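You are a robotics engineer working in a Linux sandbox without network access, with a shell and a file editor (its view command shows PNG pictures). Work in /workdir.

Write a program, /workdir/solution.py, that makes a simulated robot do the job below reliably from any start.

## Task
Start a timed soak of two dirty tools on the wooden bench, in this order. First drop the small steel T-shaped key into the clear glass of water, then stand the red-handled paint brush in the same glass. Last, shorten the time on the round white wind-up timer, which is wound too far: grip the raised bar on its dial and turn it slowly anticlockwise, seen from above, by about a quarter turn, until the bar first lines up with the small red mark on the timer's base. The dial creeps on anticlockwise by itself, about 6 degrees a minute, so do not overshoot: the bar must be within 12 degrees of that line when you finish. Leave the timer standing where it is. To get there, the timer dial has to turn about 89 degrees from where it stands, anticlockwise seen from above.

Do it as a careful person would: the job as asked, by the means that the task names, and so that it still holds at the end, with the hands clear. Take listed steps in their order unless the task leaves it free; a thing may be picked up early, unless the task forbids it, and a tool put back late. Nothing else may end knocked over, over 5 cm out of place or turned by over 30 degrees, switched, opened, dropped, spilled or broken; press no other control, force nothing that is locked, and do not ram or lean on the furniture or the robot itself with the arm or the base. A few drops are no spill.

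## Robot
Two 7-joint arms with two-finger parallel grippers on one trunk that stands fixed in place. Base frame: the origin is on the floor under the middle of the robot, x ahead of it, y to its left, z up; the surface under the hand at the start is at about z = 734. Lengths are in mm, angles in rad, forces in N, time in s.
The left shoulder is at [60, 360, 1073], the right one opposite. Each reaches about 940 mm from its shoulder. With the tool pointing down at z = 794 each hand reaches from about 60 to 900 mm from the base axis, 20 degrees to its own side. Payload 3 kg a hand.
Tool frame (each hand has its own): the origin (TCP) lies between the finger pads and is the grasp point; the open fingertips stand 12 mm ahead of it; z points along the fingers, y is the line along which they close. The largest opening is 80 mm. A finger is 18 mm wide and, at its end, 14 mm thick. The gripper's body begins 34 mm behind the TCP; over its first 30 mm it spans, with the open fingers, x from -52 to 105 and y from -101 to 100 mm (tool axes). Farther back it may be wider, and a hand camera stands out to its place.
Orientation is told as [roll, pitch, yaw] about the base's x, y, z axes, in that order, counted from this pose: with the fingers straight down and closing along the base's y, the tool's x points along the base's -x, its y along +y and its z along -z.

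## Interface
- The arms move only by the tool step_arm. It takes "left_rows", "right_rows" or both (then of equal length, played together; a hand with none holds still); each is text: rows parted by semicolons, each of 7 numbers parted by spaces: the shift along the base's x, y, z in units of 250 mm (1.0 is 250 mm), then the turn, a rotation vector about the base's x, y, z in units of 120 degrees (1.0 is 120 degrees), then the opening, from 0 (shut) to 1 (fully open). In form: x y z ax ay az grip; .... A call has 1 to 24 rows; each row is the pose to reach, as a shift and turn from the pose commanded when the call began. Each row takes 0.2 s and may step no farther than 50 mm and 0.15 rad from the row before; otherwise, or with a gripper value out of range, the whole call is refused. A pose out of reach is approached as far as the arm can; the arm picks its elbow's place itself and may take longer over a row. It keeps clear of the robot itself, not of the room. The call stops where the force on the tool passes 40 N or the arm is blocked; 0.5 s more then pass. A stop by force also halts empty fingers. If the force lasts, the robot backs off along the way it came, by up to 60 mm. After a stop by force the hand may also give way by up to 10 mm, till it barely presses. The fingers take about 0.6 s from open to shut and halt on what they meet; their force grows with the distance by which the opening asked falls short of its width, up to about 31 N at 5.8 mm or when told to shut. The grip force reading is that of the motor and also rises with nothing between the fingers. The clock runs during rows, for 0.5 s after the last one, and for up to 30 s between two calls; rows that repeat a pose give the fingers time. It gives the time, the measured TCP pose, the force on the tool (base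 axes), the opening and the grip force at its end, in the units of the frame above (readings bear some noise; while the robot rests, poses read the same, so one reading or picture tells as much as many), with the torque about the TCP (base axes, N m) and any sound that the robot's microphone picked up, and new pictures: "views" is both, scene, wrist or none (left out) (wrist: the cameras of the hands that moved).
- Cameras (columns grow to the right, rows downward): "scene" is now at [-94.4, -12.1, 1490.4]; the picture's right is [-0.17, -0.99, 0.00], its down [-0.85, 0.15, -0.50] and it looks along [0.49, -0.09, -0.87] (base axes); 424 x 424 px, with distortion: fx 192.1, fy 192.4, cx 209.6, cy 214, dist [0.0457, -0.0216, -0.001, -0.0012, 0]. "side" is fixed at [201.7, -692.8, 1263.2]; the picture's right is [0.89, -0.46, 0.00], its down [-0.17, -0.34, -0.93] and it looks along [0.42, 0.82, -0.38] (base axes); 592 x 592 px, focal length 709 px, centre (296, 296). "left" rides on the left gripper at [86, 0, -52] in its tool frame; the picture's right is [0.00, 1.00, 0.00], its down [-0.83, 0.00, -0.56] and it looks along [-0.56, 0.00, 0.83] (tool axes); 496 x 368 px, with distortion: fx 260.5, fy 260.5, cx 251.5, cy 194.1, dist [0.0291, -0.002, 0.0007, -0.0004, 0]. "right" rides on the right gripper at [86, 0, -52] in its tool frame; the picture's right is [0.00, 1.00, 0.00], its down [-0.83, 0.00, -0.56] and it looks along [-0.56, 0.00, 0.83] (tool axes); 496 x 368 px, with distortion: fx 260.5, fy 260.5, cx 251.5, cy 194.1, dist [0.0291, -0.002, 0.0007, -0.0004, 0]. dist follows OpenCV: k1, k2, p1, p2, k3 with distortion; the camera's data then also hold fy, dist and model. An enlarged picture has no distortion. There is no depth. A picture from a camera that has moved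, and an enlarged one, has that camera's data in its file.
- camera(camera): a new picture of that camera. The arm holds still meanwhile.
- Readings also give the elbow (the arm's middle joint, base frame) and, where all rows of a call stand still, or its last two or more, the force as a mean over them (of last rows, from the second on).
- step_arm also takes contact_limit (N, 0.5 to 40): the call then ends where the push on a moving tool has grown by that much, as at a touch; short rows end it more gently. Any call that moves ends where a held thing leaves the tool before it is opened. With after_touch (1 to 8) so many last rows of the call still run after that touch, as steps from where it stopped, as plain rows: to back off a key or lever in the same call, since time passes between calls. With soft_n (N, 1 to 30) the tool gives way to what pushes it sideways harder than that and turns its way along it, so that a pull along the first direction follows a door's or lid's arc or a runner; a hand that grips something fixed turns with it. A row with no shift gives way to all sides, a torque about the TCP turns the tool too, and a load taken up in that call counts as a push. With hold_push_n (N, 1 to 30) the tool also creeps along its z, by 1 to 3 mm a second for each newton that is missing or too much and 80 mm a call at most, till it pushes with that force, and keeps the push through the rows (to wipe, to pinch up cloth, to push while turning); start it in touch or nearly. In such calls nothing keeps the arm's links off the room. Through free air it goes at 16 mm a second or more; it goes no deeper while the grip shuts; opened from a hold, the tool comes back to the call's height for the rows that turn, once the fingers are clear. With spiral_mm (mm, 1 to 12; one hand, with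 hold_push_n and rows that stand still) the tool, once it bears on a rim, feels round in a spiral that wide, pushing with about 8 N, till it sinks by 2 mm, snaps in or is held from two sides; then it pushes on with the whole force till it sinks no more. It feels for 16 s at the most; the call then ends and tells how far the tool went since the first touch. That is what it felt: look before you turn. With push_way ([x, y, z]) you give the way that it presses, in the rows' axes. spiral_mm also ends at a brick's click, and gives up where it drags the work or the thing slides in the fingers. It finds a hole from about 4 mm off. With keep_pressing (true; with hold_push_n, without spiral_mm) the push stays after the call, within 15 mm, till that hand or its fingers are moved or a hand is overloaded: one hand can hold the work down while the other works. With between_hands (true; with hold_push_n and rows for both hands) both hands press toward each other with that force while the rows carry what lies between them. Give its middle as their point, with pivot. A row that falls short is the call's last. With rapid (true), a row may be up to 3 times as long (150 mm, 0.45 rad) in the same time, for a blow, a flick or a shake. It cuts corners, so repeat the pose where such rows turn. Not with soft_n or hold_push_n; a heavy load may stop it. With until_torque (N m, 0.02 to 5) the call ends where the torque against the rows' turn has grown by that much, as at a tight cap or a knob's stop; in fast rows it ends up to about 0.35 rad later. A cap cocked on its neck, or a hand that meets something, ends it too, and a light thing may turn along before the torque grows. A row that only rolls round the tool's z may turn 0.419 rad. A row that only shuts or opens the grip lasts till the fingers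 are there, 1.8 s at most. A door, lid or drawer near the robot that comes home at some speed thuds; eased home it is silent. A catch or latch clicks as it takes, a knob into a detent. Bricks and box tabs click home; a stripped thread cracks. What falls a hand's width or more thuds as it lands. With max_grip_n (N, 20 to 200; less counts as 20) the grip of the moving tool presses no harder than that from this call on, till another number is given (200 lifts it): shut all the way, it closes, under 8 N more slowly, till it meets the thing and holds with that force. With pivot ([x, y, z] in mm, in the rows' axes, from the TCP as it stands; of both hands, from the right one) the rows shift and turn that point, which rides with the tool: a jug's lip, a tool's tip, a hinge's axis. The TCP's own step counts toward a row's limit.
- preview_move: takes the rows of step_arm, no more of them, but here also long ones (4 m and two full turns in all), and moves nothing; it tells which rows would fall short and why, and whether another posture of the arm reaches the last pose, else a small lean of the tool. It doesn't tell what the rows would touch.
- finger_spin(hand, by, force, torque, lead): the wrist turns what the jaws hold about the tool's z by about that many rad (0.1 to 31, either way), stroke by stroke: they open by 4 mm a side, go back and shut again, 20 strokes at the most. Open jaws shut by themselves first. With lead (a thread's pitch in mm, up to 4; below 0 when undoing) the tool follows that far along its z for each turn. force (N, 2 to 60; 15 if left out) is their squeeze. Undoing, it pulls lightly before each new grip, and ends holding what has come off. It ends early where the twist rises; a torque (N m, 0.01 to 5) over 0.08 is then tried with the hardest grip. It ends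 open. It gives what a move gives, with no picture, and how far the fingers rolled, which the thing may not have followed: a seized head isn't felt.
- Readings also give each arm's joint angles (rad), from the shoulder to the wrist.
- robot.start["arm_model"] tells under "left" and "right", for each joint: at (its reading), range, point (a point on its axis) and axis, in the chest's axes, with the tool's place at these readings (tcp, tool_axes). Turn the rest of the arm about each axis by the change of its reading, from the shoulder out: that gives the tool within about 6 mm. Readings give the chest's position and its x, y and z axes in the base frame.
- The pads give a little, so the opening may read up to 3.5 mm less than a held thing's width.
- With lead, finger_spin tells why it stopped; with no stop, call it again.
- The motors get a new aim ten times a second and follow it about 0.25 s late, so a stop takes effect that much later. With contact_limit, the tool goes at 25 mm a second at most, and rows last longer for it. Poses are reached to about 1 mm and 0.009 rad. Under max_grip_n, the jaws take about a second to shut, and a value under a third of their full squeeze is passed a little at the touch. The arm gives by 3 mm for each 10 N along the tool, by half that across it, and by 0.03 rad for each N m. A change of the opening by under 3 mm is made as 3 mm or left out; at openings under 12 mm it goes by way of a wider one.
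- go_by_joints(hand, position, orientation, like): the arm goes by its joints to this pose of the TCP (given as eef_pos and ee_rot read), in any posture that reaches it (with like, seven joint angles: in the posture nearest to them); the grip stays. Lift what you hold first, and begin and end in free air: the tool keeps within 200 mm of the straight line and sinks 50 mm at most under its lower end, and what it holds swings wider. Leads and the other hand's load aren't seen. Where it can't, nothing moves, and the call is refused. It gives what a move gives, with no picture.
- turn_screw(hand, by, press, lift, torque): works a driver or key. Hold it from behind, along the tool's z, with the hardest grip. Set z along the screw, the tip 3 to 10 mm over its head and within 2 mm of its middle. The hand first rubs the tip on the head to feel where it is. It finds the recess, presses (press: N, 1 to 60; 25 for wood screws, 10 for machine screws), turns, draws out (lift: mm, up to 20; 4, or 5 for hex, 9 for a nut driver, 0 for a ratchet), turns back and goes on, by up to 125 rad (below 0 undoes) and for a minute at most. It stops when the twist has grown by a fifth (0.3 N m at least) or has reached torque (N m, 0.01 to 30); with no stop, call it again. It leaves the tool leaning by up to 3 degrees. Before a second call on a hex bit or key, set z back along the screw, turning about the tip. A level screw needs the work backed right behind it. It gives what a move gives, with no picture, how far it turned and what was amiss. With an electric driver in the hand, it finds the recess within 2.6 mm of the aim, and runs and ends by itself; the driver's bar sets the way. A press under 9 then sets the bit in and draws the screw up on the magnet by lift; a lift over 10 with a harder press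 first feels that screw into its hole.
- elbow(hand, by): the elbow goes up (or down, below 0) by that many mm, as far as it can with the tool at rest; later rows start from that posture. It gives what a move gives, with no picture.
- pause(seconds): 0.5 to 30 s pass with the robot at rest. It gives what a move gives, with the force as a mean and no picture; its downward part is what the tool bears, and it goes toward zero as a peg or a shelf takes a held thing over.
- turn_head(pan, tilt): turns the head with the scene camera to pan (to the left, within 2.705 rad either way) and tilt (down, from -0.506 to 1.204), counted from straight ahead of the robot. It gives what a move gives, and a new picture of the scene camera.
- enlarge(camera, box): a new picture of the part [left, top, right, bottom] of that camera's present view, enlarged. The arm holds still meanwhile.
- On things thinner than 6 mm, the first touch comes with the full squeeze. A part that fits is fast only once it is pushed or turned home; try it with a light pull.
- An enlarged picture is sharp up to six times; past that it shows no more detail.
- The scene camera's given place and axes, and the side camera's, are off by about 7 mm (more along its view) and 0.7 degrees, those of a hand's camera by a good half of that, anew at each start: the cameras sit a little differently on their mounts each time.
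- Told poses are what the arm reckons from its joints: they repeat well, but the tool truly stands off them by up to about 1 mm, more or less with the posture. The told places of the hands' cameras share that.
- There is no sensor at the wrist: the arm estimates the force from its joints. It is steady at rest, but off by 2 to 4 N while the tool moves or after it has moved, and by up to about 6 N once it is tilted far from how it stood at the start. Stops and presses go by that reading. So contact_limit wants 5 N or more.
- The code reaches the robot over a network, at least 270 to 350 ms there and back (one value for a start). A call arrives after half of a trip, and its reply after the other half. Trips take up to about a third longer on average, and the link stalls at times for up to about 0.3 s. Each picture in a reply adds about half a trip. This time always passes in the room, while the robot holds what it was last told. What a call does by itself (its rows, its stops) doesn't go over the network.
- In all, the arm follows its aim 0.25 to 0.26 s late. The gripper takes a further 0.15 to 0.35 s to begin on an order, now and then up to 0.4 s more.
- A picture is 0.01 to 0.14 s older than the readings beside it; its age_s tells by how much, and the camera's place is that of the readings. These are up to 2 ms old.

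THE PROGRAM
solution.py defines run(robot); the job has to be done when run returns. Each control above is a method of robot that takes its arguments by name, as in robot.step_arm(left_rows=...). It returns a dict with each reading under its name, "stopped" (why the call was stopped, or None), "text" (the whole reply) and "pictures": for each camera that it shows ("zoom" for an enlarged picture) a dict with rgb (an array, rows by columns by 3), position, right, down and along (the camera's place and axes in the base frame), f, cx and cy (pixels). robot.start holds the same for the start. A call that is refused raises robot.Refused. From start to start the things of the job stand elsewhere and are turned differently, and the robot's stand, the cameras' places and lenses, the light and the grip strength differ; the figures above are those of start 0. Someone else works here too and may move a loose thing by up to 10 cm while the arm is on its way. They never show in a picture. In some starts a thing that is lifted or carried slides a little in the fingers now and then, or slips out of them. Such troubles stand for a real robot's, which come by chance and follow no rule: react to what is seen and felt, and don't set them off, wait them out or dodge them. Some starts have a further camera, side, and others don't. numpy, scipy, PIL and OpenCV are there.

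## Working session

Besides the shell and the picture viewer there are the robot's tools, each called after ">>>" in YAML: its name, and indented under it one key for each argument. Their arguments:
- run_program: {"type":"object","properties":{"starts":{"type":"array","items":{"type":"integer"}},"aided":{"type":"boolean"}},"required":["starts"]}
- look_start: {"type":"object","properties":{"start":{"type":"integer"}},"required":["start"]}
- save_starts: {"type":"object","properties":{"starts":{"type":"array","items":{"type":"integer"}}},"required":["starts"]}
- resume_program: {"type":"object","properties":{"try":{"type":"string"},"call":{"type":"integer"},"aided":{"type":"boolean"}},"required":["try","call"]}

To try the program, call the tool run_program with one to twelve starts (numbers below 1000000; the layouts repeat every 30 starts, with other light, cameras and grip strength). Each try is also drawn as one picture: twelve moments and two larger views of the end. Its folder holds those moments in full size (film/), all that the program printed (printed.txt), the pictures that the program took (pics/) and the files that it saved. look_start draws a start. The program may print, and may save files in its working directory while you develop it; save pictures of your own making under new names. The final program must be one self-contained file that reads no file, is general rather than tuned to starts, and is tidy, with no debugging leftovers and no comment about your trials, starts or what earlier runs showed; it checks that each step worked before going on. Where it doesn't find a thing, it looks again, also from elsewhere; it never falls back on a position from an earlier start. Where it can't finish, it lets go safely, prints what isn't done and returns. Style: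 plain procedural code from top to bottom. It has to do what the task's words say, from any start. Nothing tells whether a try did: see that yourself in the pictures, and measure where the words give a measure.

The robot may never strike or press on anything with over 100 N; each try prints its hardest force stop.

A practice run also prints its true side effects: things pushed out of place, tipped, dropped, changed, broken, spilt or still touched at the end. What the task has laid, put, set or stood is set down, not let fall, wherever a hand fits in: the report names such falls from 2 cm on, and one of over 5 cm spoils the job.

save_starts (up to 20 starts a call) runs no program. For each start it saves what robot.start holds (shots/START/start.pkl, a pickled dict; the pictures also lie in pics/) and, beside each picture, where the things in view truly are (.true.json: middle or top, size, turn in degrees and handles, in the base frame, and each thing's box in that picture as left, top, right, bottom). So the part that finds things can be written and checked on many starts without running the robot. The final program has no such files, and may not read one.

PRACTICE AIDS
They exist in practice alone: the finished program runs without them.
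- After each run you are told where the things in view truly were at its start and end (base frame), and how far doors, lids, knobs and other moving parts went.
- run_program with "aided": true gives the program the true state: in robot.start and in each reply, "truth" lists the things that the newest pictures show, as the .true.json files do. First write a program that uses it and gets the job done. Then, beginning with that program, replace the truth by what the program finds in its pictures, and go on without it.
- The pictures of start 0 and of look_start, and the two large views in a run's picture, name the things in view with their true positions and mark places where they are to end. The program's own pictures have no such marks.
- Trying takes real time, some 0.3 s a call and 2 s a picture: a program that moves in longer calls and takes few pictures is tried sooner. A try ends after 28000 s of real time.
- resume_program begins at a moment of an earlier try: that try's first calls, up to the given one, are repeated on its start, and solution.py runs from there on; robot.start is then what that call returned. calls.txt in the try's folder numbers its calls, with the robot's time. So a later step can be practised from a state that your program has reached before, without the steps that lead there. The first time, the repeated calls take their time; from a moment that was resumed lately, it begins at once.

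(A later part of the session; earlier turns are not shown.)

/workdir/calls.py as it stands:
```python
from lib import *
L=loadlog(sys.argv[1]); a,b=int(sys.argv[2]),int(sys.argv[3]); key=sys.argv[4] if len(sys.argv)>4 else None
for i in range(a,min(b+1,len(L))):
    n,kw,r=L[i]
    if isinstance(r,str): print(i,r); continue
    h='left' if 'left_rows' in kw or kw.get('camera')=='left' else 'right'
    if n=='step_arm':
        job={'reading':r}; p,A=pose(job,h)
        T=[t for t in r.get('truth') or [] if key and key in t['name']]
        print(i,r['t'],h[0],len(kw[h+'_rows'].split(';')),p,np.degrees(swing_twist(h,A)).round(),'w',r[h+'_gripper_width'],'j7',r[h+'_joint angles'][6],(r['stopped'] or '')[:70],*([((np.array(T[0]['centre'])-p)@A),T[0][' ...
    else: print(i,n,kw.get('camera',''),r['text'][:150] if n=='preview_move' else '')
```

>>> run_program:
  starts: [203,205,206,207,190,195,191,200]
  aided: true

```text
start 203: the program ran to its end; ended at 196 s after 97 calls; force stops 0; side effects: none; picture: runs/023_start203/film.png
truly, at the start (base frame, mm): small steel t key middle [567.0, -82.0, 738.0], turned -171.0 degrees; glass tumbler middle [595.0, -8.0, 780.0], turned -90.0 degrees; medium red paint brush middle [641.0, 117.0, 741.0], turned 31.0 degrees; timer dial middle [717.0, -113.0, 763.0], turned to 268.8 degrees (shut 0.0, open 330.0); black webbing strap middle [616.0, 262.0, 743.0], its own corners [[614.0, 135.0, 735.0], [606.0, 295.0, 747.0], [587.0, 318.0, 741.0], [584.0, 142.0, 735.0]], 88% lying open; pale grey light switch middle [627.0, 298.0, 740.0], turned -73.0 degrees; blue bottle opener middle [746.0, 257.0, 736.0], turned -150.0 degrees; big led bulb middle [720.0, 115.0, 766.0], turned -76.0 degrees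; red perfume bottle middle [771.0, 329.0, 749.0], turned 35.0 degrees; black aerial middle [570.0, 450.0, 740.0], turned -90.0 degrees; black power adapter middle [651.0, 61.0, 749.0], turned 176.0 degrees; black and red screwdriver middle [661.0, -382.0, 749.0], turned -53.0 degrees; round yellow sticker middle [746.0, 470.0, 762.0], its own corners [[735.0, 481.0, 762.0], [735.0, 459.0, 762.0], [761.0, 459.0, 762.0], [761.0, 481.0, 762.0]], 100% lying open; brown capacitor middle [690.0, -215.0, 757.0], turned -64.0 degrees; keyboard power slider middle [676.0, -195.0, 751.0], slid to 0.0 (shut 0.0, open 5.0); brown capacitor middle [699.0, -210.0, 757.0], turned -63.0 degrees
truly, at the end (base frame, mm): small steel t key middle [597.0, -7.0, 750.0], turned -167.0 degrees; glass tumbler middle [595.0, -8.0, 780.0], turned -90.0 degrees; medium red paint brush middle [575.0, 19.0, 828.0], turned -53.0 degrees; timer dial middle [719.0, -113.0, 763.0], turned to 184.2 degrees (shut 0.0, open 330.0); junction box lid middle [582.0, -459.0, 758.0], turned -134.0 degrees; black aerial middle [570.0, 450.0, 740.0], turned -90.0 degrees; white junction box middle [579.0, -455.0, 745.0], turned -134.0 degrees; black and red screwdriver middle [661.0, -382.0, 749.0], turned -53.0 degrees; blue plastic clip middle [599.0, -598.0, 744.0], turned -90.0 degrees; white card insert middle [630.0, 610.0, 763.0], turned -167.0 degrees; pale grey light switch middle [627.0, 298.0, 740.0], turned -73.0 degrees; black trim bar middle [688.0, 557.0, 741.0], turned -159.0 degrees; black webbing strap middle [616.0, 262.0, 743.0], its own corners [[614.0, 135.0, 735.0], [606.0, 295.0, 747.0], [587.0, 318.0, 741.0], [584.0, 142.0, 735.0]], 88% lying open; round yellow sticker middle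 [746.0, 470.0, 762.0], its own corners [[735.0, 481.0, 762.0], [735.0, 459.0, 762.0], [761.0, 459.0, 762.0], [761.0, 481.0, 762.0]], 100% lying open; clear case lid middle [752.0, -500.0, 760.0], turned to -0.0 degrees (shut 0.0, open 150.0); small black speaker middle [744.0, -494.0, 746.0], turned 174.0 degrees
truly, parts that move: timer dial turns from 0 (shut) to 330 (open) degrees: 268.8 at the start, 184.2 to 268.8 on the way, 184.2 at the end; keyboard power slider slides from 0 (shut) to 5 (open) mm: 0 at the start, 0 to 0 on the way, 0 at the end; clear case lid turns from 0 (shut) to 150 (open) degrees: -0 at the start, -0 to -0 on the way, -0 at the end; keyboard battery spring slides from 0 (shut) to 6 (open) mm: 2.6 at the start, 2.6 to 2.6 on the way, 2.6 at the end; carriage guide rod slides from 0 (shut) to 26 (open) mm: 0 at the start, 0 to 0 on the way, 0 at the end

start 205: the program ran to its end; ended at 422 s after 209 calls; force stops 1, the hardest at 40 N; side effects: none; picture: runs/023_start205/film.png
truly, at the start (base frame, mm): small steel t key middle [667.0, -11.0, 738.0], turned 90.0 degrees; glass tumbler middle [595.0, -8.0, 780.0], turned -90.0 degrees; medium red paint brush middle [641.0, 116.0, 741.0], turned 31.0 degrees; timer dial middle [717.0, -113.0, 763.0], turned to 268.9 degrees (shut 0.0, open 330.0); black and red screwdriver middle [661.0, -382.0, 749.0], turned -53.0 degrees; brown capacitor middle [690.0, -215.0, 757.0], turned -64.0 degrees; keyboard power slider middle [676.0, -195.0, 751.0], slid to 0.0 (shut 0.0, open 5.0); black webbing strap middle [617.0, 261.0, 743.0], its own corners [[614.0, 134.0, 735.0], [606.0, 294.0, 747.0], [587.0, 318.0, 741.0], [584.0, 141.0, 735.0]], 88% lying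 open; brown capacitor middle [699.0, -211.0, 757.0], turned -63.0 degrees; black keyboard middle [696.0, -271.0, 745.0], turned -63.0 degrees; junction box lid middle [582.0, -459.0, 758.0], turned -134.0 degrees; pale grey light switch middle [627.0, 298.0, 740.0], turned -73.0 degrees; green aaa battery middle [711.0, -200.0, 747.0], turned -63.0 degrees; grey aaa battery middle [691.0, -161.0, 747.0], turned -63.0 degrees; white junction box middle [579.0, -455.0, 745.0], turned -134.0 degrees; black aerial middle [570.0, 450.0, 740.0], turned -90.0 degrees
truly, at the end (base frame, mm): small steel t key middle [594.0, -9.0, 750.0], turned 42.0 degrees; glass tumbler middle [595.0, -8.0, 780.0], turned -90.0 degrees; medium red paint brush middle [578.0, 20.0, 829.0], turned -59.0 degrees; timer dial middle [718.0, -111.0, 763.0], turned to 181.6 degrees (shut 0.0, open 330.0); junction box lid middle [582.0, -459.0, 758.0], turned -134.0 degrees; black aerial middle [570.0, 450.0, 740.0], turned -90.0 degrees; white junction box middle [579.0, -455.0, 745.0], turned -134.0 degrees; black and red screwdriver middle [661.0, -382.0, 749.0], turned -53.0 degrees; white card insert middle [630.0, 610.0, 763.0], turned -167.0 degrees; pale grey light switch middle [627.0, 298.0, 740.0], turned -73.0 degrees; black webbing strap middle [617.0, 262.0, 743.0], its own corners [[614.0, 134.0, 735.0], [606.0, 295.0, 747.0], [587.0, 318.0, 741.0], [584.0, 141.0, 735.0]], 88% lying open; black trim bar middle [688.0, 557.0, 741.0], turned -159.0 degrees; round yellow sticker middle [746.0, 470.0, 762.0], its own corners [[735.0, 481.0, 762.0], [735.0, 459.0, 762.0], [761.0, 459.0, 762.0], [761.0, 481.0, 762.0]], 100% lying open; clear case lid middle [752.0, -500.0, 760.0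], turned to -0.0 degrees (shut 0.0, open 150.0); small black speaker middle [744.0, -494.0, 746.0], turned 174.0 degrees; white power adapter middle [746.0, 471.0, 748.0], turned -90.0 degrees
truly, parts that move: timer dial turns from 0 (shut) to 330 (open) degrees: 268.9 at the start, 181.6 to 268.9 on the way, 181.6 at the end; keyboard power slider slides from 0 (shut) to 5 (open) mm: 0 at the start, 0 to 0 on the way, 0 at the end; clear case lid turns from 0 (shut) to 150 (open) degrees: -0 at the start, -0 to -0 on the way, -0 at the end; keyboard battery spring slides from 0 (shut) to 6 (open) mm: 2.6 at the start, 2.6 to 2.6 on the way, 2.6 at the end; carriage guide rod slides from 0 (shut) to 26 (open) mm: 0 at the start, 0 to 0 on the way, 0 at the end

start 206: the program ran to its end; ended at 225 s after 117 calls; force stops 0; side effects: none; picture: runs/023_start206/film.png
truly, at the start (base frame, mm): small steel t key middle [517.0, -75.0, 738.0], turned 176.0 degrees; glass tumbler middle [545.0, -8.0, 780.0], turned -90.0 degrees; medium red paint brush middle [591.0, 116.0, 741.0], turned 31.0 degrees; timer dial middle [667.0, -113.0, 763.0], turned to 268.9 degrees (shut 0.0, open 330.0); keyboard power slider middle [626.0, -195.0, 751.0], slid to 0.0 (shut 0.0, open 5.0); brown capacitor middle [640.0, -215.0, 757.0], turned -64.0 degrees; brown capacitor middle [649.0, -210.0, 757.0], turned -63.0 degrees; black and red screwdriver middle [611.0, -382.0, 749.0], turned -53.0 degrees; black webbing strap middle [567.0, 262.0, 743.0], its own corners [[564.0, 134.0, 735.0], [556.0, 294.0, 747.0], [537.0, 318.0, 741.0], [534.0, 141.0, 735.0]], 88% lying open; big led bulb middle [670.0, 115.0, 766.0], turned -76.0 degrees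; grey aaa battery middle [641.0, -161.0, 747.0], turned -63.0 degrees; green aaa battery middle [661.0, -200.0, 747.0], turned -63.0 degrees; black keyboard middle [646.0, -271.0, 745.0], turned -63.0 degrees; pale grey light switch middle [577.0, 298.0, 740.0], turned -73.0 degrees; round wind-up timer middle [667.0, -113.0, 747.0], turned -63.0 degrees; black power adapter middle [601.0, 61.0, 749.0], turned 176.0 degrees
truly, at the end (base frame, mm): small steel t key middle [546.0, -7.0, 750.0], turned -167.0 degrees; glass tumbler middle [545.0, -8.0, 780.0], turned -90.0 degrees; medium red paint brush middle [527.0, 19.0, 829.0], turned -56.0 degrees; timer dial middle [666.0, -111.0, 763.0], turned to 181.9 degrees (shut 0.0, open 330.0); junction box lid middle [532.0, -459.0, 758.0], turned -134.0 degrees; black aerial middle [520.0, 450.0, 740.0], turned -90.0 degrees; white junction box middle [529.0, -455.0, 745.0], turned -134.0 degrees; black and red screwdriver middle [611.0, -382.0, 749.0], turned -53.0 degrees; blue plastic clip middle [549.0, -598.0, 744.0], turned -90.0 degrees; white card insert middle [580.0, 610.0, 763.0], turned -167.0 degrees; pale grey light switch middle [577.0, 298.0, 740.0], turned -73.0 degrees; black trim bar middle [638.0, 557.0, 741.0], turned -159.0 degrees; black webbing strap middle [567.0, 262.0, 743.0], its own corners [[567.0, 135.0, 735.0], [556.0, 295.0, 747.0], [537.0, 318.0, 741.0], [536.0, 141.0, 735.0]], 88% lying open; round yellow sticker middle [696.0, 470.0, 762.0], its own corners [[685.0, 481.0, 762.0], [685.0, 459.0, 762.0], [711.0, 459.0, 762.0], [711.0, 481.0, 762.0]], 100% lying open; clear case lid middle [702.0, -500.0, 760.0], turned to -0.0 degrees (shut 0.0, open 150.0); small black speaker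 middle [694.0, -494.0, 746.0], turned 174.0 degrees
truly, parts that move: timer dial turns from 0 (shut) to 330 (open) degrees: 268.9 at the start, 181.9 to 268.9 on the way, 181.9 at the end; keyboard power slider slides from 0 (shut) to 5 (open) mm: 0 at the start, 0 to 0 on the way, 0 at the end; clear case lid turns from 0 (shut) to 150 (open) degrees: -0 at the start, -0 to -0 on the way, -0 at the end; keyboard battery spring slides from 0 (shut) to 6 (open) mm: 2.6 at the start, 2.6 to 2.6 on the way, 2.6 at the end; perfume bottle sprayer slides from 0 (shut) to 2 (open) mm: -0 at the start, -0 to -0 on the way, -0 at the end; carriage guide rod slides from 0 (shut) to 26 (open) mm: 0 at the start, 0 to 0 on the way, 0 at the end

start 207: the program ran to its end; ended at 547 s after 421 calls; force stops 3, the hardest at 52 N; side effects: brush on the floor; picture: runs/023_start207/film.png
truly, at the start (base frame, mm): small steel t key middle [683.0, -49.0, 738.0], turned 17.0 degrees; glass tumbler middle [589.0, -96.0, 780.0], turned 14.0 degrees; medium red paint brush middle [641.0, 66.0, 741.0], turned 31.0 degrees; timer dial middle [717.0, -163.0, 763.0], turned to 268.9 degrees (shut 0.0, open 330.0); black webbing strap middle [616.0, 211.0, 743.0], its own corners [[614.0, 84.0, 735.0], [606.0, 244.0, 747.0], [587.0, 268.0, 741.0], [584.0, 91.0, 735.0]], 88% lying open; pale grey light switch middle [627.0, 248.0, 740.0], turned -73.0 degrees; keyboard power slider middle [676.0, -245.0, 751.0], slid to 0.0 (shut 0.0, open 5.0); brown capacitor middle [690.0, -265.0, 757.0], turned -64.0 degrees; brown capacitor middle [699.0, -261.0, 757.0], turned -63.0 degrees; grey aaa battery middle [691.0, -211.0, 747.0], turned -63.0 degrees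; black aerial middle [570.0, 400.0, 740.0], turned -90.0 degrees; green aaa battery middle [711.0, -250.0, 747.0], turned -63.0 degrees; round wind-up timer middle [717.0, -163.0, 747.0], turned -63.0 degrees; black and red screwdriver middle [661.0, -432.0, 749.0], turned -53.0 degrees; black power adapter middle [651.0, 11.0, 749.0], turned 176.0 degrees; black keyboard middle [696.0, -321.0, 745.0], turned -63.0 degrees
truly, at the end (base frame, mm): small steel t key middle [588.0, -97.0, 750.0], turned 9.0 degrees; glass tumbler middle [589.0, -96.0, 780.0], turned 14.0 degrees; medium red paint brush middle [349.0, 18.0, 18.0], turned -93.0 degrees; timer dial middle [717.0, -163.0, 763.0], turned to 214.1 degrees (shut 0.0, open 330.0); black and red screwdriver middle [661.0, -432.0, 749.0], turned -53.0 degrees; brown capacitor middle [690.0, -265.0, 757.0], turned -64.0 degrees; keyboard power slider middle [676.0, -245.0, 751.0], slid to 0.0 (shut 0.0, open 5.0); brown capacitor middle [699.0, -261.0, 757.0], turned -63.0 degrees; black keyboard middle [696.0, -321.0, 745.0], turned -63.0 degrees; grey aaa battery middle [691.0, -211.0, 747.0], turned -63.0 degrees; green aaa battery middle [711.0, -250.0, 747.0], turned -63.0 degrees; keyboard battery spring middle [680.0, -189.0, 746.0], slid to 2.6 (shut 0.0, open 6.0); junction box lid middle [582.0, -509.0, 758.0], turned -134.0 degrees; round wind-up timer middle [717.0, -163.0, 747.0], turned -63.0 degrees; white junction box middle [579.0, -505.0, 745.0], turned -134.0 degrees; carriage guide rod middle [791.0, -345.0, 752.0], slid to 0.0 (shut 0.0, open 26.0)
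truly, parts that move: timer dial turns from 0 (shut) to 330 (open) degrees: 268.9 at the start, 214.1 to 268.9 on the way, 214.1 at the end; keyboard power slider slides from 0 (shut) to 5 (open) mm: 0 at the start, 0 to 0 on the way, 0 at the end; clear case lid turns from 0 (shut) to 150 (open) degrees: -0 at the start, -0 to -0 on the way, -0 at the end; keyboard battery spring slides from 0 (shut) to 6 (open) mm: 2.6 at the start, 2.6 to 2.6 on the way, 2.6 at the end; perfume bottle sprayer slides from 0 (shut) to 2 (open) mm: -0 at the start, -0 to -0 on the way, -0 at the end; carriage guide rod slides from 0 (shut) to 26 (open) mm: 0 at the start, 0 to 0 on the way, 0 at the end
Not done, as the brush was not found: stand the brush in the glass; turn the timer's bar to the red mark

start 190: the program ran to its end; ended at 235 s after 110 calls; force stops 0; side effects: none; picture: runs/023_start190/film.png
truly, at the start (base frame, mm): small steel t key middle [727.0, -11.0, 738.0], turned 80.0 degrees; glass tumbler middle [641.0, -43.0, 780.0], turned 26.0 degrees; medium red paint brush middle [691.0, 116.0, 741.0], turned 31.0 degrees; timer dial middle [767.0, -113.0, 763.0], turned to 268.9 degrees (shut 0.0, open 330.0); black webbing strap middle [667.0, 261.0, 743.0], its own corners [[664.0, 134.0, 735.0], [656.0, 294.0, 747.0], [637.0, 318.0, 741.0], [634.0, 141.0, 735.0]], 88% lying open; pale grey light switch middle [677.0, 298.0, 740.0], turned -73.0 degrees; keyboard power slider middle [726.0, -195.0, 751.0], slid to 0.0 (shut 0.0, open 5.0); black aerial middle [620.0, 450.0, 740.0], turned -90.0 degrees; keyboard battery spring middle [730.0, -139.0, 746.0], slid to 2.6 (shut 0.0, open 6.0); brown capacitor middle [740.0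, -215.0, 757.0], turned -64.0 degrees; grey aaa battery middle [741.0, -161.0, 747.0], turned -63.0 degrees; brown capacitor middle [749.0, -211.0, 757.0], turned -63.0 degrees; black power adapter middle [701.0, 61.0, 749.0], turned 176.0 degrees; black and red screwdriver middle [711.0, -382.0, 749.0], turned -53.0 degrees; green aaa battery middle [761.0, -200.0, 747.0], turned -63.0 degrees; big led bulb middle [770.0, 115.0, 766.0], turned -76.0 degrees
truly, at the end (base frame, mm): small steel t key middle [641.0, -45.0, 750.0], turned 78.0 degrees; glass tumbler middle [641.0, -43.0, 780.0], turned 26.0 degrees; medium red paint brush middle [626.0, -12.0, 830.0], turned -64.0 degrees; timer dial middle [766.0, -110.0, 763.0], turned to 180.5 degrees (shut 0.0, open 330.0); junction box lid middle [632.0, -459.0, 758.0], turned -134.0 degrees; black aerial middle [620.0, 450.0, 740.0], turned -90.0 degrees; white junction box middle [629.0, -455.0, 745.0], turned -134.0 degrees; black and red screwdriver middle [711.0, -382.0, 749.0], turned -53.0 degrees; blue plastic clip middle [649.0, -598.0, 744.0], turned -90.0 degrees; white card insert middle [680.0, 610.0, 763.0], turned -167.0 degrees; pale grey light switch middle [677.0, 298.0, 740.0], turned -73.0 degrees; black webbing strap middle [667.0, 261.0, 743.0], its own corners [[664.0, 134.0, 735.0], [656.0, 295.0, 747.0], [637.0, 318.0, 741.0], [634.0, 141.0, 735.0]], 88% lying open; black trim bar middle [738.0, 557.0, 741.0], turned -159.0 degrees; round yellow sticker middle [796.0, 470.0, 762.0], its own corners [[785.0, 481.0, 762.0], [785.0, 459.0, 762.0], [811.0, 459.0, 762.0], [811.0, 481.0, 762.0]], 100% lying open; clear case lid middle [802.0, -500.0, 760.0], turned to -0.0 degrees (shut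 0.0, open 150.0); small black speaker middle [794.0, -494.0, 746.0], turned 174.0 degrees
truly, parts that move: timer dial turns from 0 (shut) to 330 (open) degrees: 268.9 at the start, 180.5 to 268.9 on the way, 180.5 at the end; keyboard power slider slides from 0 (shut) to 5 (open) mm: 0 at the start, 0 to 0 on the way, 0 at the end; keyboard battery spring slides from 0 (shut) to 6 (open) mm: 2.6 at the start, 2.6 to 2.6 on the way, 2.6 at the end; clear case lid turns from 0 (shut) to 150 (open) degrees: -0 at the start, -0 to -0 on the way, -0 at the end; carriage guide rod slides from 0 (shut) to 26 (open) mm: 0 at the start, 0 to 0 on the way, 0 at the end

start 195: the program ran to its end; ended at 196 s after 97 calls; force stops 0; side effects: none; picture: runs/023_start195/film.png
truly, at the start (base frame, mm): small steel t key middle [736.0, 29.0, 738.0], turned -162.0 degrees; glass tumbler middle [582.0, 5.0, 780.0], turned 138.0 degrees; medium red paint brush middle [641.0, 166.0, 741.0], turned 31.0 degrees; timer dial middle [717.0, -63.0, 763.0], turned to 268.9 degrees (shut 0.0, open 330.0); brown capacitor middle [690.0, -165.0, 757.0], turned -64.0 degrees; black webbing strap middle [617.0, 311.0, 743.0], its own corners [[614.0, 184.0, 735.0], [606.0, 344.0, 747.0], [587.0, 368.0, 741.0], [584.0, 191.0, 735.0]], 88% lying open; brown capacitor middle [699.0, -161.0, 757.0], turned -63.0 degrees; keyboard power slider middle [676.0, -145.0, 751.0], slid to 0.0 (shut 0.0, open 5.0); black and red screwdriver middle [661.0, -332.0, 749.0], turned -53.0 degrees; black keyboard middle [696.0, -221.0, 745.0], turned -63.0 degrees; black power adapter middle [651.0, 111.0, 749.0], turned 176.0 degrees; green aaa battery middle [711.0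, -150.0, 747.0], turned -63.0 degrees; grey aaa battery middle [691.0, -111.0, 747.0], turned -63.0 degrees; pale grey light switch middle [627.0, 348.0, 740.0], turned -73.0 degrees; round wind-up timer middle [717.0, -63.0, 747.0], turned -63.0 degrees; carriage guide rod middle [791.0, -245.0, 752.0], slid to 0.0 (shut 0.0, open 26.0)
truly, at the end (base frame, mm): small steel t key middle [583.0, 7.0, 750.0], turned -172.0 degrees; glass tumbler middle [582.0, 5.0, 780.0], turned 138.0 degrees; medium red paint brush middle [564.0, 33.0, 828.0], turned -57.0 degrees; timer dial middle [716.0, -63.0, 763.0], turned to 182.0 degrees (shut 0.0, open 330.0); junction box lid middle [582.0, -409.0, 758.0], turned -134.0 degrees; white junction box middle [579.0, -405.0, 745.0], turned -134.0 degrees; black aerial middle [570.0, 500.0, 740.0], turned -90.0 degrees; blue plastic clip middle [599.0, -548.0, 744.0], turned -90.0 degrees; pale grey light switch middle [627.0, 348.0, 740.0], turned -73.0 degrees; black webbing strap middle [617.0, 311.0, 743.0], its own corners [[614.0, 184.0, 735.0], [606.0, 344.0, 747.0], [587.0, 368.0, 741.0], [584.0, 191.0, 735.0]], 88% lying open; black and red screwdriver middle [661.0, -332.0, 749.0], turned -53.0 degrees; clear case lid middle [752.0, -450.0, 760.0], turned to -0.0 degrees (shut 0.0, open 150.0); white card insert middle [630.0, 660.0, 763.0], turned -167.0 degrees; round yellow sticker middle [746.0, 520.0, 762.0], its own corners [[735.0, 531.0, 762.0], [735.0, 509.0, 762.0], [761.0, 509.0, 762.0], [761.0, 531.0, 762.0]], 100% lying open; small black speaker middle [744.0, -444.0, 746.0], turned 174.0 degrees; black trim bar middle [688.0, 607.0, 741.0], turned -159.0 degrees
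truly, parts that move: timer dial turns from 0 (shut) to 330 (open) degrees: 268.9 at the start, 182 to 268.9 on the way, 182 at the end; keyboard power slider slides from 0 (shut) to 5 (open) mm: 0 at the start, 0 to 0 on the way, 0 at the end; carriage guide rod slides from 0 (shut) to 26 (open) mm: 0 at the start, 0 to 0 on the way, 0 at the end; clear case lid turns from 0 (shut) to 150 (open) degrees: -0 at the start, -0 to -0 on the way, -0 at the end; keyboard battery spring slides from 0 (shut) to 6 (open) mm: 2.6 at the start, 2.6 to 2.6 on the way, 2.6 at the end

start 191: the program ran to its end; ended at 196 s after 97 calls; force stops 0; side effects: none; picture: runs/023_start191/film.png
truly, at the start (base frame, mm): small steel t key middle [704.0, 23.0, 738.0], turned 173.0 degrees; glass tumbler middle [572.0, 26.0, 780.0], turned -178.0 degrees; medium red paint brush middle [641.0, 166.0, 741.0], turned 31.0 degrees; timer dial middle [717.0, -63.0, 763.0], turned to 268.9 degrees (shut 0.0, open 330.0); black webbing strap middle [617.0, 311.0, 743.0], its own corners [[614.0, 184.0, 735.0], [606.0, 344.0, 747.0], [587.0, 368.0, 741.0], [584.0, 191.0, 735.0]], 88% lying open; pale grey light switch middle [627.0, 348.0, 740.0], turned -73.0 degrees; black power adapter middle [651.0, 111.0, 749.0], turned 176.0 degrees; big led bulb middle [720.0, 165.0, 766.0], turned -76.0 degrees; brown capacitor middle [690.0, -165.0, 757.0], turned -64.0 degrees; keyboard power slider middle [676.0, -145.0, 751.0], slid to 0.0 (shut 0.0, open 5.0); black and red screwdriver middle [661.0, -332.0, 749.0], turned -53.0 degrees; brown capacitor middle [699.0, -161.0, 757.0], turned -63.0 degrees; black keyboard middle [696.0, -221.0, 745.0], turned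 -63.0 degrees; grey aaa battery middle [691.0, -111.0, 747.0], turned -63.0 degrees; green aaa battery middle [711.0, -150.0, 747.0], turned -63.0 degrees; blue bottle opener middle [746.0, 307.0, 736.0], turned -150.0 degrees
truly, at the end (base frame, mm): small steel t key middle [573.0, 27.0, 750.0], turned -171.0 degrees; glass tumbler middle [572.0, 26.0, 780.0], turned -178.0 degrees; medium red paint brush middle [556.0, 55.0, 828.0], turned -61.0 degrees; timer dial middle [717.0, -62.0, 763.0], turned to 182.6 degrees (shut 0.0, open 330.0); junction box lid middle [582.0, -409.0, 758.0], turned -134.0 degrees; black aerial middle [570.0, 500.0, 740.0], turned -90.0 degrees; white junction box middle [579.0, -405.0, 745.0], turned -134.0 degrees; blue plastic clip middle [599.0, -548.0, 744.0], turned -90.0 degrees; pale grey light switch middle [627.0, 348.0, 740.0], turned -73.0 degrees; black webbing strap middle [617.0, 311.0, 743.0], its own corners [[614.0, 184.0, 735.0], [606.0, 344.0, 747.0], [587.0, 368.0, 741.0], [584.0, 191.0, 735.0]], 88% lying open; black and red screwdriver middle [661.0, -332.0, 749.0], turned -53.0 degrees; clear case lid middle [752.0, -450.0, 760.0], turned to -0.0 degrees (shut 0.0, open 150.0); white card insert middle [630.0, 660.0, 763.0], turned -167.0 degrees; round yellow sticker middle [746.0, 520.0, 762.0], its own corners [[735.0, 531.0, 762.0], [735.0, 509.0, 762.0], [761.0, 509.0, 762.0], [761.0, 531.0, 762.0]], 100% lying open; small black speaker middle [744.0, -444.0, 746.0], turned 174.0 degrees; black trim bar middle [688.0, 607.0, 741.0], turned -159.0 degrees
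truly, parts that move: timer dial turns from 0 (shut) to 330 (open) degrees: 268.9 at the start, 182.6 to 268.9 on the way, 182.6 at the end; keyboard power slider slides from 0 (shut) to 5 (open) mm: 0 at the start, 0 to 0 on the way, 0 at the end; clear case lid turns from 0 (shut) to 150 (open) degrees: -0 at the start, -0 to -0 on the way, -0 at the end; keyboard battery spring slides from 0 (shut) to 6 (open) mm: 2.6 at the start, 2.6 to 2.6 on the way, 2.6 at the end; carriage guide rod slides from 0 (shut) to 26 (open) mm: 0 at the start, 0 to 0 on the way, 0 at the end

start 200: the program ran to its end; ended at 231 s after 111 calls; force stops 0; side effects: none; picture: runs/023_start200/film.png
truly, at the start (base frame, mm): small steel t key middle [733.0, 33.0, 738.0], turned -99.0 degrees; glass tumbler middle [653.0, 5.0, 780.0], turned 168.0 degrees; medium red paint brush middle [691.0, 166.0, 741.0], turned 31.0 degrees; timer dial middle [767.0, -63.0, 763.0], turned to 268.8 degrees (shut 0.0, open 330.0); black webbing strap middle [667.0, 311.0, 743.0], its own corners [[664.0, 184.0, 735.0], [656.0, 344.0, 747.0], [637.0, 368.0, 741.0], [634.0, 191.0, 735.0]], 88% lying open; black and red screwdriver middle [711.0, -332.0, 749.0], turned -53.0 degrees; pale grey light switch middle [677.0, 348.0, 740.0], turned -73.0 degrees; junction box lid middle [632.0, -409.0, 758.0], turned -134.0 degrees; white junction box middle [629.0, -405.0, 745.0], turned -134.0 degrees; big led bulb middle [770.0, 165.0, 766.0], turned -76.0 degrees; black power adapter middle [701.0, 111.0, 749.0], turned 176.0 degrees; black keyboard middle [746.0, -221.0, 745.0], turned -63.0 degrees; brown capacitor middle [740.0, -165.0, 757.0], turned -64.0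 degrees; brown capacitor middle [749.0, -161.0, 757.0], turned -63.0 degrees; blue bottle opener middle [796.0, 307.0, 736.0], turned -150.0 degrees; keyboard power slider middle [726.0, -145.0, 751.0], slid to 0.0 (shut 0.0, open 5.0)
truly, at the end (base frame, mm): small steel t key middle [653.0, 6.0, 750.0], turned -90.0 degrees; glass tumbler middle [653.0, 5.0, 780.0], turned 168.0 degrees; medium red paint brush middle [645.0, 41.0, 834.0], turned -71.0 degrees; timer dial middle [765.0, -62.0, 763.0], turned to 181.7 degrees (shut 0.0, open 330.0); junction box lid middle [632.0, -409.0, 758.0], turned -134.0 degrees; white junction box middle [629.0, -405.0, 745.0], turned -134.0 degrees; black aerial middle [620.0, 500.0, 740.0], turned -90.0 degrees; blue plastic clip middle [649.0, -548.0, 744.0], turned -90.0 degrees; pale grey light switch middle [677.0, 348.0, 740.0], turned -73.0 degrees; black webbing strap middle [667.0, 311.0, 743.0], its own corners [[664.0, 184.0, 735.0], [656.0, 344.0, 747.0], [637.0, 368.0, 741.0], [634.0, 191.0, 735.0]], 88% lying open; black and red screwdriver middle [711.0, -332.0, 749.0], turned -53.0 degrees; clear case lid middle [802.0, -450.0, 760.0], turned to -0.0 degrees (shut 0.0, open 150.0); white card insert middle [680.0, 660.0, 763.0], turned -167.0 degrees; round yellow sticker middle [796.0, 520.0, 762.0], its own corners [[785.0, 531.0, 762.0], [785.0, 509.0, 762.0], [811.0, 509.0, 762.0], [811.0, 531.0, 762.0]], 100% lying open; small black speaker middle [794.0, -444.0, 746.0], turned 174.0 degrees; black trim bar middle [738.0, 607.0, 741.0], turned -159.0 degrees
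truly, parts that move: timer dial turns from 0 (shut) to 330 (open) degrees: 268.8 at the start, 181.7 to 268.8 on the way, 181.7 at the end; keyboard power slider slides from 0 (shut) to 5 (open) mm: 0 at the start, 0 to 0 on the way, 0 at the end; clear case lid turns from 0 (shut) to 150 (open) degrees: -0 at the start, -0 to -0 on the way, -0 at the end; keyboard battery spring slides from 0 (shut) to 6 (open) mm: 2.6 at the start, 2.6 to 2.6 on the way, 2.6 at the end; carriage guide rod slides from 0 (shut) to 26 (open) mm: 0 at the start, 0 to 0 on the way, 0 at the end
```

```bash
cd /workdir && for d in runs/023_*; do echo "== $d"; cat $d/notes.txt; done
```

```text
== runs/023_start190

KEY t50 [727,-11,739] [0.84]; r m7 s7; a10 s-10 p-9 y70 o21 r10; seen [-1,-0] [0.85]; touch -0.3; w 4.8 F32 up0.0; glass [-0,0] [0.69]; drop [15,-45] r20; rim [-0,0] [0.83]; in [-0,-0] [0.83]; 
BRUSH t98 [608,66,740] [0.76]; r m4 s71; a24 s20 p0 y51 o34 r7; seen 1.6 [0.92]; touch -0.6; w 18.0 F32 up-0.3; glass [0,-0] [0.76]; lean 120; watch 170; watch 120; held [-2,0,-1] [0.89]; rim [1,1] [0.74]; low 3; held [0,-1,-12] [0.61]; rim [0,-0] [0.53]; end [12,-20,16]; end [11,-25,19]; 
DIAL t171 [768,-113] [45,117]; r m19 s45; q1 p0 sh1.0 r13; touch -0.7; w 37.0; T 0.07 F [-0.3, -1.9, 30.9] z-2.3; 
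DIAL t201 [766,-112] [93,129]; r m28 s46; q0 p0 sh1.0 r15; touch -0.5; w 4.6; T -0.02 F [2.0, 0.3, 27.6] z-2.2; 
DIAL t231 [767,-110] [128,129]
== runs/023_start191

KEY t46 [705,22,740] [0.85]; r m8 s65; a4 s0 p-9 y172 o18 r10; seen [0,0] [0.84]; touch -2.1; w 4.9 F23 up0.0; glass [-1,-0] [0.61]; drop [0,-45] r21; rim [-1,-0] [0.84]; in [-0,-0] [0.8]; 
BRUSH t88 [558,116,739] [0.57]; r m3 s71; a30 s12 p0 y43 o28 r4; seen 2.8 [0.95]; touch -1.9; w 20.2 F22 up0.0; glass [0,0] [0.67]; lean 120; watch 170; watch 120; held [1,-7,9] [0.87]; rim [0,0] [0.73]; low 0 none; held [1,-2,-6] [0.68]; rim [-1,-0] [0.54]; end [9,-18,12]; end [13,-23,14]; 
DIAL t159 [717,-62] [44,117]; r m28 s73; q0 p0 sh1.0 r12; touch -2.2; w 4.8; T 0.01 F [-2.0, -4.3, 31.2] z-3.5; 
DIAL t192 [716,-61] [115,119]
== runs/023_start195

KEY t47 [738,29,739] [0.87]; r m8 s40; a4 s0 p-9 y-161 o18 r8; seen [1,0] [0.84]; touch -0.4; w 4.8 F41 up-0.1; glass [0,0] [0.64]; drop [0,-45] r21; rim [-1,-0] [0.88]; in [0,0] [0.79]; 
BRUSH t87 [558,115,742] [0.69]; r m5 s60; a24 s12 p-5 y43 o31 r7; seen 3.2 [0.94]; touch -0.5; w 17.8 F41 up0.0; glass [0,0] [0.77]; lean 120; watch 170; watch 120; held [-3,-11,0] [0.87]; rim [-1,1] [0.74]; low 3; held [1,-1,-4] [0.68]; rim [-1,1] [0.56]; end [8,-17,13]; end [14,-22,14]; 
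DIAL t158 [718,-63] [44,117]; r m24 s72; q0 p0 sh1.0 r5; touch -0.3; w 4.4; T 0.0 F [1.8, 0.7, 28.7] z-2.1; 
DIAL t192 [717,-62] [116,119]
== runs/023_start200

KEY t48 [734,34,739] [0.88]; r m-3 s7 try1; a-4 s-20 p0 y61 o21 r-1; seen [0,0] [0.87]; touch -0.6; w 5.0 F21 up0.0; glass [0,1] [0.66]; drop [30,-35] r22; rim [-1,0] [0.75]; in [-0,2] [0.81]; 
BRUSH t96 [608,115,743] [0.69]; r m2 s50; a30 s24 p5 y56 o35 r4; seen 1.8 [0.95]; touch -0.6; w 19.2 F21 up-0.2; glass [-0,-0] [0.77]; lean 120; watch 170; watch 120; held [-6,1,-1] [0.87]; rim [-0,-0] [0.72]; low 7; held [-2,-3,-2] [0.69]; rim [-2,-1] [0.52]; end [5,-15,14]; end [13,-16,18]; 
DIAL t166 [767,-62] [45,117]; r m19 s28; q1 p0 sh1.0 r12; touch -0.8; w 37.2; T 0.07 F [-0.9, 0.6, 31.9] z-2.3; 
DIAL t196 [766,-62] [92,136]; r m28 s29; q0 p0 sh1.0 r11; touch -0.7; w 4.8; T 0.04 F [0.7, 1.2, 31.6] z-2.5; 
DIAL t226 [765,-61] [135,137]
== runs/023_start203

KEY t46 [569,-84,738] [0.74]; r m6 s100; a4 s10 p-27 y-161 o21 r10; seen [-0,0] [0.8]; touch 0.4; w 4.5 F39 up0.0; glass [-0,-0] [0.55]; drop [0,0] r50; rim [0,0] [0.78]; in [1,-0] [0.82]; 
BRUSH t86 [558,65,740] [0.69]; r m2 s52; a30 s20 p-15 y51 o31 r3; seen 1.3 [0.95]; touch 0.5; w 18.7 F39 up-0.1; glass [1,-0] [0.7]; lean 120; watch 170; watch 120; held [-4,8,2] [0.88]; rim [-0,0] [0.73]; low 4; held [2,-1,-8] [0.69]; rim [-0,0] [0.55]; end [10,-19,15]; end [14,-22,14]; 
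DIAL t159 [718,-114] [44,117]; r m28 s91; q0 p0 sh1.0 r13; touch 0.6; w 4.8; T -0.1 F [-1.6, -1.5, 30.7] z-1.3; 
DIAL t192 [719,-114] [115,120]
== runs/023_start205

KEY t46 [667,-11,739] [0.82]; l m-17 s80 try4; a10 s-30 p9 y239 o25 r-13; seen [-0,0] [0.82]; touch 41.8; EMPTY; G [0,0] [0.67]; 
KEY t86 [667,-11,739] [0.83]; l m-5 s59; a10 s-40 p-27 y49 o27 r2; touch 5.5; EMPTY; G [1,-0] [0.62]; 
KEY t123 [667,-11,739] [0.85]; l m-4 s59; a10 s-40 p-27 y49 o27 r1; touch 3.2; w 0.0 F22 up-0.3; EMPTY; G [-0,0] [0.63]; 
KEY t163 [667,-10,739] [0.83]; l m2 s56; a10 s-40 p-27 y47 o27 r3; touch 5.7; EMPTY; G [0,-0] [0.61]; 
KEY t202 [667,-10,739] [0.84]; l m13 s55; a10 s-40 p-27 y47 o27 r3; touch 5.9; EMPTY; G [-1,-0] [0.61]; 
KEY t238 [668,-10,739] [0.84]; l m34 s55; a10 s-40 p-27 y47 o27 r3; touch 5.7; EMPTY; G [0,-0] [0.61]; 
KEY t273 [669,-10,739] [0.84]; l m63 s52; a4 s-40 p-27 y47 o27 r2; touch -0.6; w 0.0 F21 up3.1; touch -1.1; w 4.8 F29 up0.1; glass [-1,0] [0.53]; drop [0,0] r50; rim [-1,-1] [0.64]; in [-1,1] [0.85]; 
BRUSH t315 [558,65,741] [0.72]; r m117 s57; a27 s24 p-15 y55 o34 r4; seen 3.1 [0.95]; touch -0.7; w 17.8 F30 up-0.1; glass [1,-0] [0.59]; lean 120; watch 170; watch 120; held [-3,6,-5] [0.87]; rim [-1,-0] [0.73]; low 1 none; held [2,-1,-9] [0.69]; rim [-1,-1] [0.44]; end [10,-20,11]; end [13,-23,13]; 
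DIAL t388 [717,-113] [67,117]; r m28 s92; q0 p0 sh1.0 r13; touch -0.9; w 4.8; T -0.06 F [-0.8, -2.6, 30.5] z-2.4; 
DIAL t418 [718,-111] [116,118]
== runs/023_start206

KEY t47 [518,-75,739] [0.76]; r m3 s122; a10 s20 p-27 y196 o24 r7; seen [1,-1] [0.81]; touch -0.7; w 4.8 F21 up0.0; glass [-0,0] [0.61]; drop [0,0] r52; rim [1,-0] [0.82]; in [1,-1] [0.81]; 
BRUSH t85 [507,66,742] [0.74]; r m-0 s92; a27 s24 p-15 y55 o32 r3; seen 2.1 [0.94]; touch -0.4; w 17.7 F21 up-0.1; EMPTY; G [0,0] [0.66]; 
BRUSH t121 [489,17,740] [0.82]; r m5 s104; a56 s4 p-20 y73 o26 r4; touch -0.5; w 19.0 F21 up0.0; glass [0,0] [0.72]; lean 120; watch 170; watch 120; held [11,-2,115] [0.89]; rim [0,-1] [0.73]; held [-1,0,1] [0.84]; rim [0,-1] [0.76]; low 0 none; held [-3,1,-8] [0.82]; rim [-1,-1] [0.53]; end [11,-18,12]; end [15,-22,15]; 
DIAL t189 [667,-112] [47,117]; r m28 s138; q0 p0 sh1.0 r14; touch -0.5; w 4.8; T -0.14 F [2.1, -1.9, 29.0] z-2.3; 
DIAL t222 [665,-110] [116,119]
== runs/023_start207

KEY t45 [683,-48,736] [0.83]; r m5 s66; a-4 s10 p0 y207 o21 r6; seen [-0,-1] [0.82]; touch 2.3; w 4.7 F34 up-0.1; EMPTY; G [-0,-0] [0.68]; 
KEY t81 [675,-51,736] [0.84]; r m7 s69; a4 s0 p0 y206 o18 r7; touch 2.2; w 4.7 F34 up0.1; glass [0,1] [0.66]; drop [0,-35] r30; rim [0,0] [0.68]; in [-1,-0] [0.85]; 
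BRUSH t113 [556,15,737] [0.73]; l m-7 s153 try9; a48 s-4 p-5 y27 o25 r-4; seen 4.9 [0.95]; touch 136.0 none; EMPTY; G [-0,0] [0.68]; 
BRUSH t155 [556,16,743] [0.81]; l m11 s107 try4; a24 s12 p-5 y43 o31 r7; touch 2.2; w 17.9 F34 up0.0; glass [0,1] [0.73]; lean -150; glass [-0,-0] [0.78]; lean -150; glass [-0,-0] [0.77]; lean -150; PUT BACK; touch -3.5; G [-0,-1] [0.68]; 
BRUSH t267 [564,18,740] [0.91]; l m9 s91 try2; a24 s4 p5 y47 o28 r5; touch 2.6; w 18.3 F34 up0.0; EMPTY; G [1,0] [0.63]; 
BRUSH t308 [558,1,745] [0.82]; l m12 s82 try4; a24 s8 p-5 y52 o29 r7; touch 2.5; w 17.9 F34 up-0.1; glass [0,0] [0.74]; lean -150; glass [-0,-0] [0.78]; lean -150; glass [0,0] [0.78]; lean -150; PUT BACK; touch -3.2; G [0,-0] [0.64]; SURVEY brush 0; G [-0,1] [0.52]; SURVEY brush 230; G [0,0] [0.49]; SURVEY brush -230; G [-0,1] [0.56]
```

```bash
cd /workdir && python3 calls.py runs/023_start207 56 100 | cut -c1-260
```

```text
56 104.6 r 5 [587.4 -97.4 872.4] [ 15. -31. 206.] w 4.7 j7 -1.21 
57 106.8 r 4 [587.7 -96.6 837.8] [ 16. -31. 206.] w 4.7 j7 -1.089 
58 camera right 
59 108.5 r 1 [587.7 -96.4 838. ] [ 16. -31. 206.] w 19.9 j7 -1.082 
60 110.0 r 3 [587.4 -96.7 881.9] [ 16. -31. 206.] w 19.9 j7 -1.234 
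61 112.8 r 4 [ 548.7 -116.   900.7] [  8. -17. 206.] w 80.0 j7 -0.522 
62 enlarge right 
63 preview_move  right hand would fall short: row 1, 2, 3, 4, 5, 6 (row 1: joint 5, 6 at its end (1 is at the shoulder); short by 22.0 mm and 0.384 rad; another postur
64 preview_move  right hand would fall short: row 1, 2, 3, 4, 5, 6 (row 1: joint 5, 6 at its end (1 is at the shoulder); short by 20.0 mm and 0.332 rad; another postur
65 preview_move  right hand would fall short: row 1, 2, 3, 4, 5 (row 1: joint 5, 6 at its end (1 is at the shoulder); short by 28.0 mm and 0.471 rad; another posture o
66 preview_move  right hand would fall short: row 1, 2, 3, 4, 5 (row 1: joint 5, 6 at its end (1 is at the shoulder); short by 25.0 mm and 0.419 rad; another posture o
67 119.0 r 11 [ 547.8 -117.5  928.8] [  9. -18. 206.] w 80.0 j7 -0.246 
68 preview_move  left hand would fall short: row 5, 6 (row 5: joint 2, 7 at its end (1 is at the shoulder); short by 9.0 mm and 0.576 rad; another posture of the arm r
69 120.2 r 10 [ 546.3 -117.4  938.1] [  9. -18. 206.] w 80.0 j7 -0.243 
70 preview_move  left hand would fall short: row 5, 6 (row 5: joint 2, 7 at its end (1 is at the shoulder); short by 10.0 mm and 0.681 rad; another posture of the arm 
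71 121.5 r 10 [ 545.1 -117.7  947.9] [  9. -19. 206.] w 80.0 j7 -0.239 
72 preview_move  left hand would fall short: row 5, 6 (row 5: joint 2, 7 at its end (1 is at the shoulder); short by 12.0 mm and 0.75 rad; another posture of the arm r
73 122.8 r 10 [ 544.3 -119.   954.3] [  9. -19. 206.] w 80.0 j7 -0.232 
74 preview_move  left hand would fall short: row 5, 6 (row 5: joint 2, 7 at its end (1 is at the shoulder); short by 13.0 mm and 0.838 rad; another posture of the arm 
75 preview_move  right hand would fall short: row 1, 2, 3, 4, 5 (row 1: joint 5, 6 at its end (1 is at the shoulder); short by 30.0 mm and 0.559 rad; another posture o
76 124.6 r 10 [ 543.8 -118.9  961. ] [ 10. -20. 206.] w 80.0 j7 -0.234 
77 preview_move  every row is in reach
78 126.1 r 10 [ 541.8 -128.9  963.2] [ 10. -20. 205.] w 80.0 j7 -0.234 
79 131.3 l 22 [576.1 102.8 976.9] [-2.  4. -1.] w 80.0 j7 -0.133 
80 135.1 l 7 [590.8  35.2 882.7] [-3.  4. 27.] w 80.0 j7 0.789 
81 camera left 
82 137.2 l 1 [590.7  35.3 883.1] [-3.  4. 27.] w 25.0 j7 0.789 
83 138.2 l 1 [589.6  36.5 883.3] [-2.  4. 27.] w 25.0 j7 0.796 
84 139.2 l 21 [589.6  36.3 881.4] [-2.  4. 27.] w 25.0 j7 0.794 
85 141.0 l 5 [589.4  36.6 911.4] [-2.  4. 27.] w 25.0 j7 0.763 
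86 142.0 l 1 [589.4  36.5 911.6] [-2.  4. 27.] w 25.0 j7 0.763 
87 143.2 r 10 [ 539.  -141.1  965.2] [ 10. -20. 203.] w 80.0 j7 -0.223 
88 145.0 l 5 [561.5 111.4 962. ] [-4.  8. 27.] w 80.0 j7 0.625 
89 camera left 
90 146.6 r 10 [ 537.4 -152.8  966.2] [ 10. -20. 201.] w 80.0 j7 -0.22 
91 148.2 l 4 [650.8 110.3 962. ] [-4.  8. 27.] w 80.0 j7 0.536 
92 camera left 
93 150.0 r 9 [ 535.7 -162.3  967.4] [  9. -19. 199.] w 80.0 j7 -0.208 
94 151.8 l 5 [651.5 -19.  962.1] [-4.  8. 27.] w 80.0 j7 0.714 
95 camera left 
96 153.5 r 9 [ 533.9 -171.4  969.3] [  9. -19. 197.] w 80.0 j7 -0.208 
97 155.1 l 4 [561.5 -18.9 961.5] [-4.  8. 27.] w 80.0 j7 0.754 
98 camera left 
99 161.2 l 12 [ 505.5  448.3 1052.5] [-0.  0.  0.] w 80.0 j7 0.22 
100 preview_move  right hand would fall short: row 1, 2, 3, 4, 5 (row 1: joint 5, 6 at its end (1 is at the shoulder); short by 45.0 mm and 0.611 rad; another posture o
```

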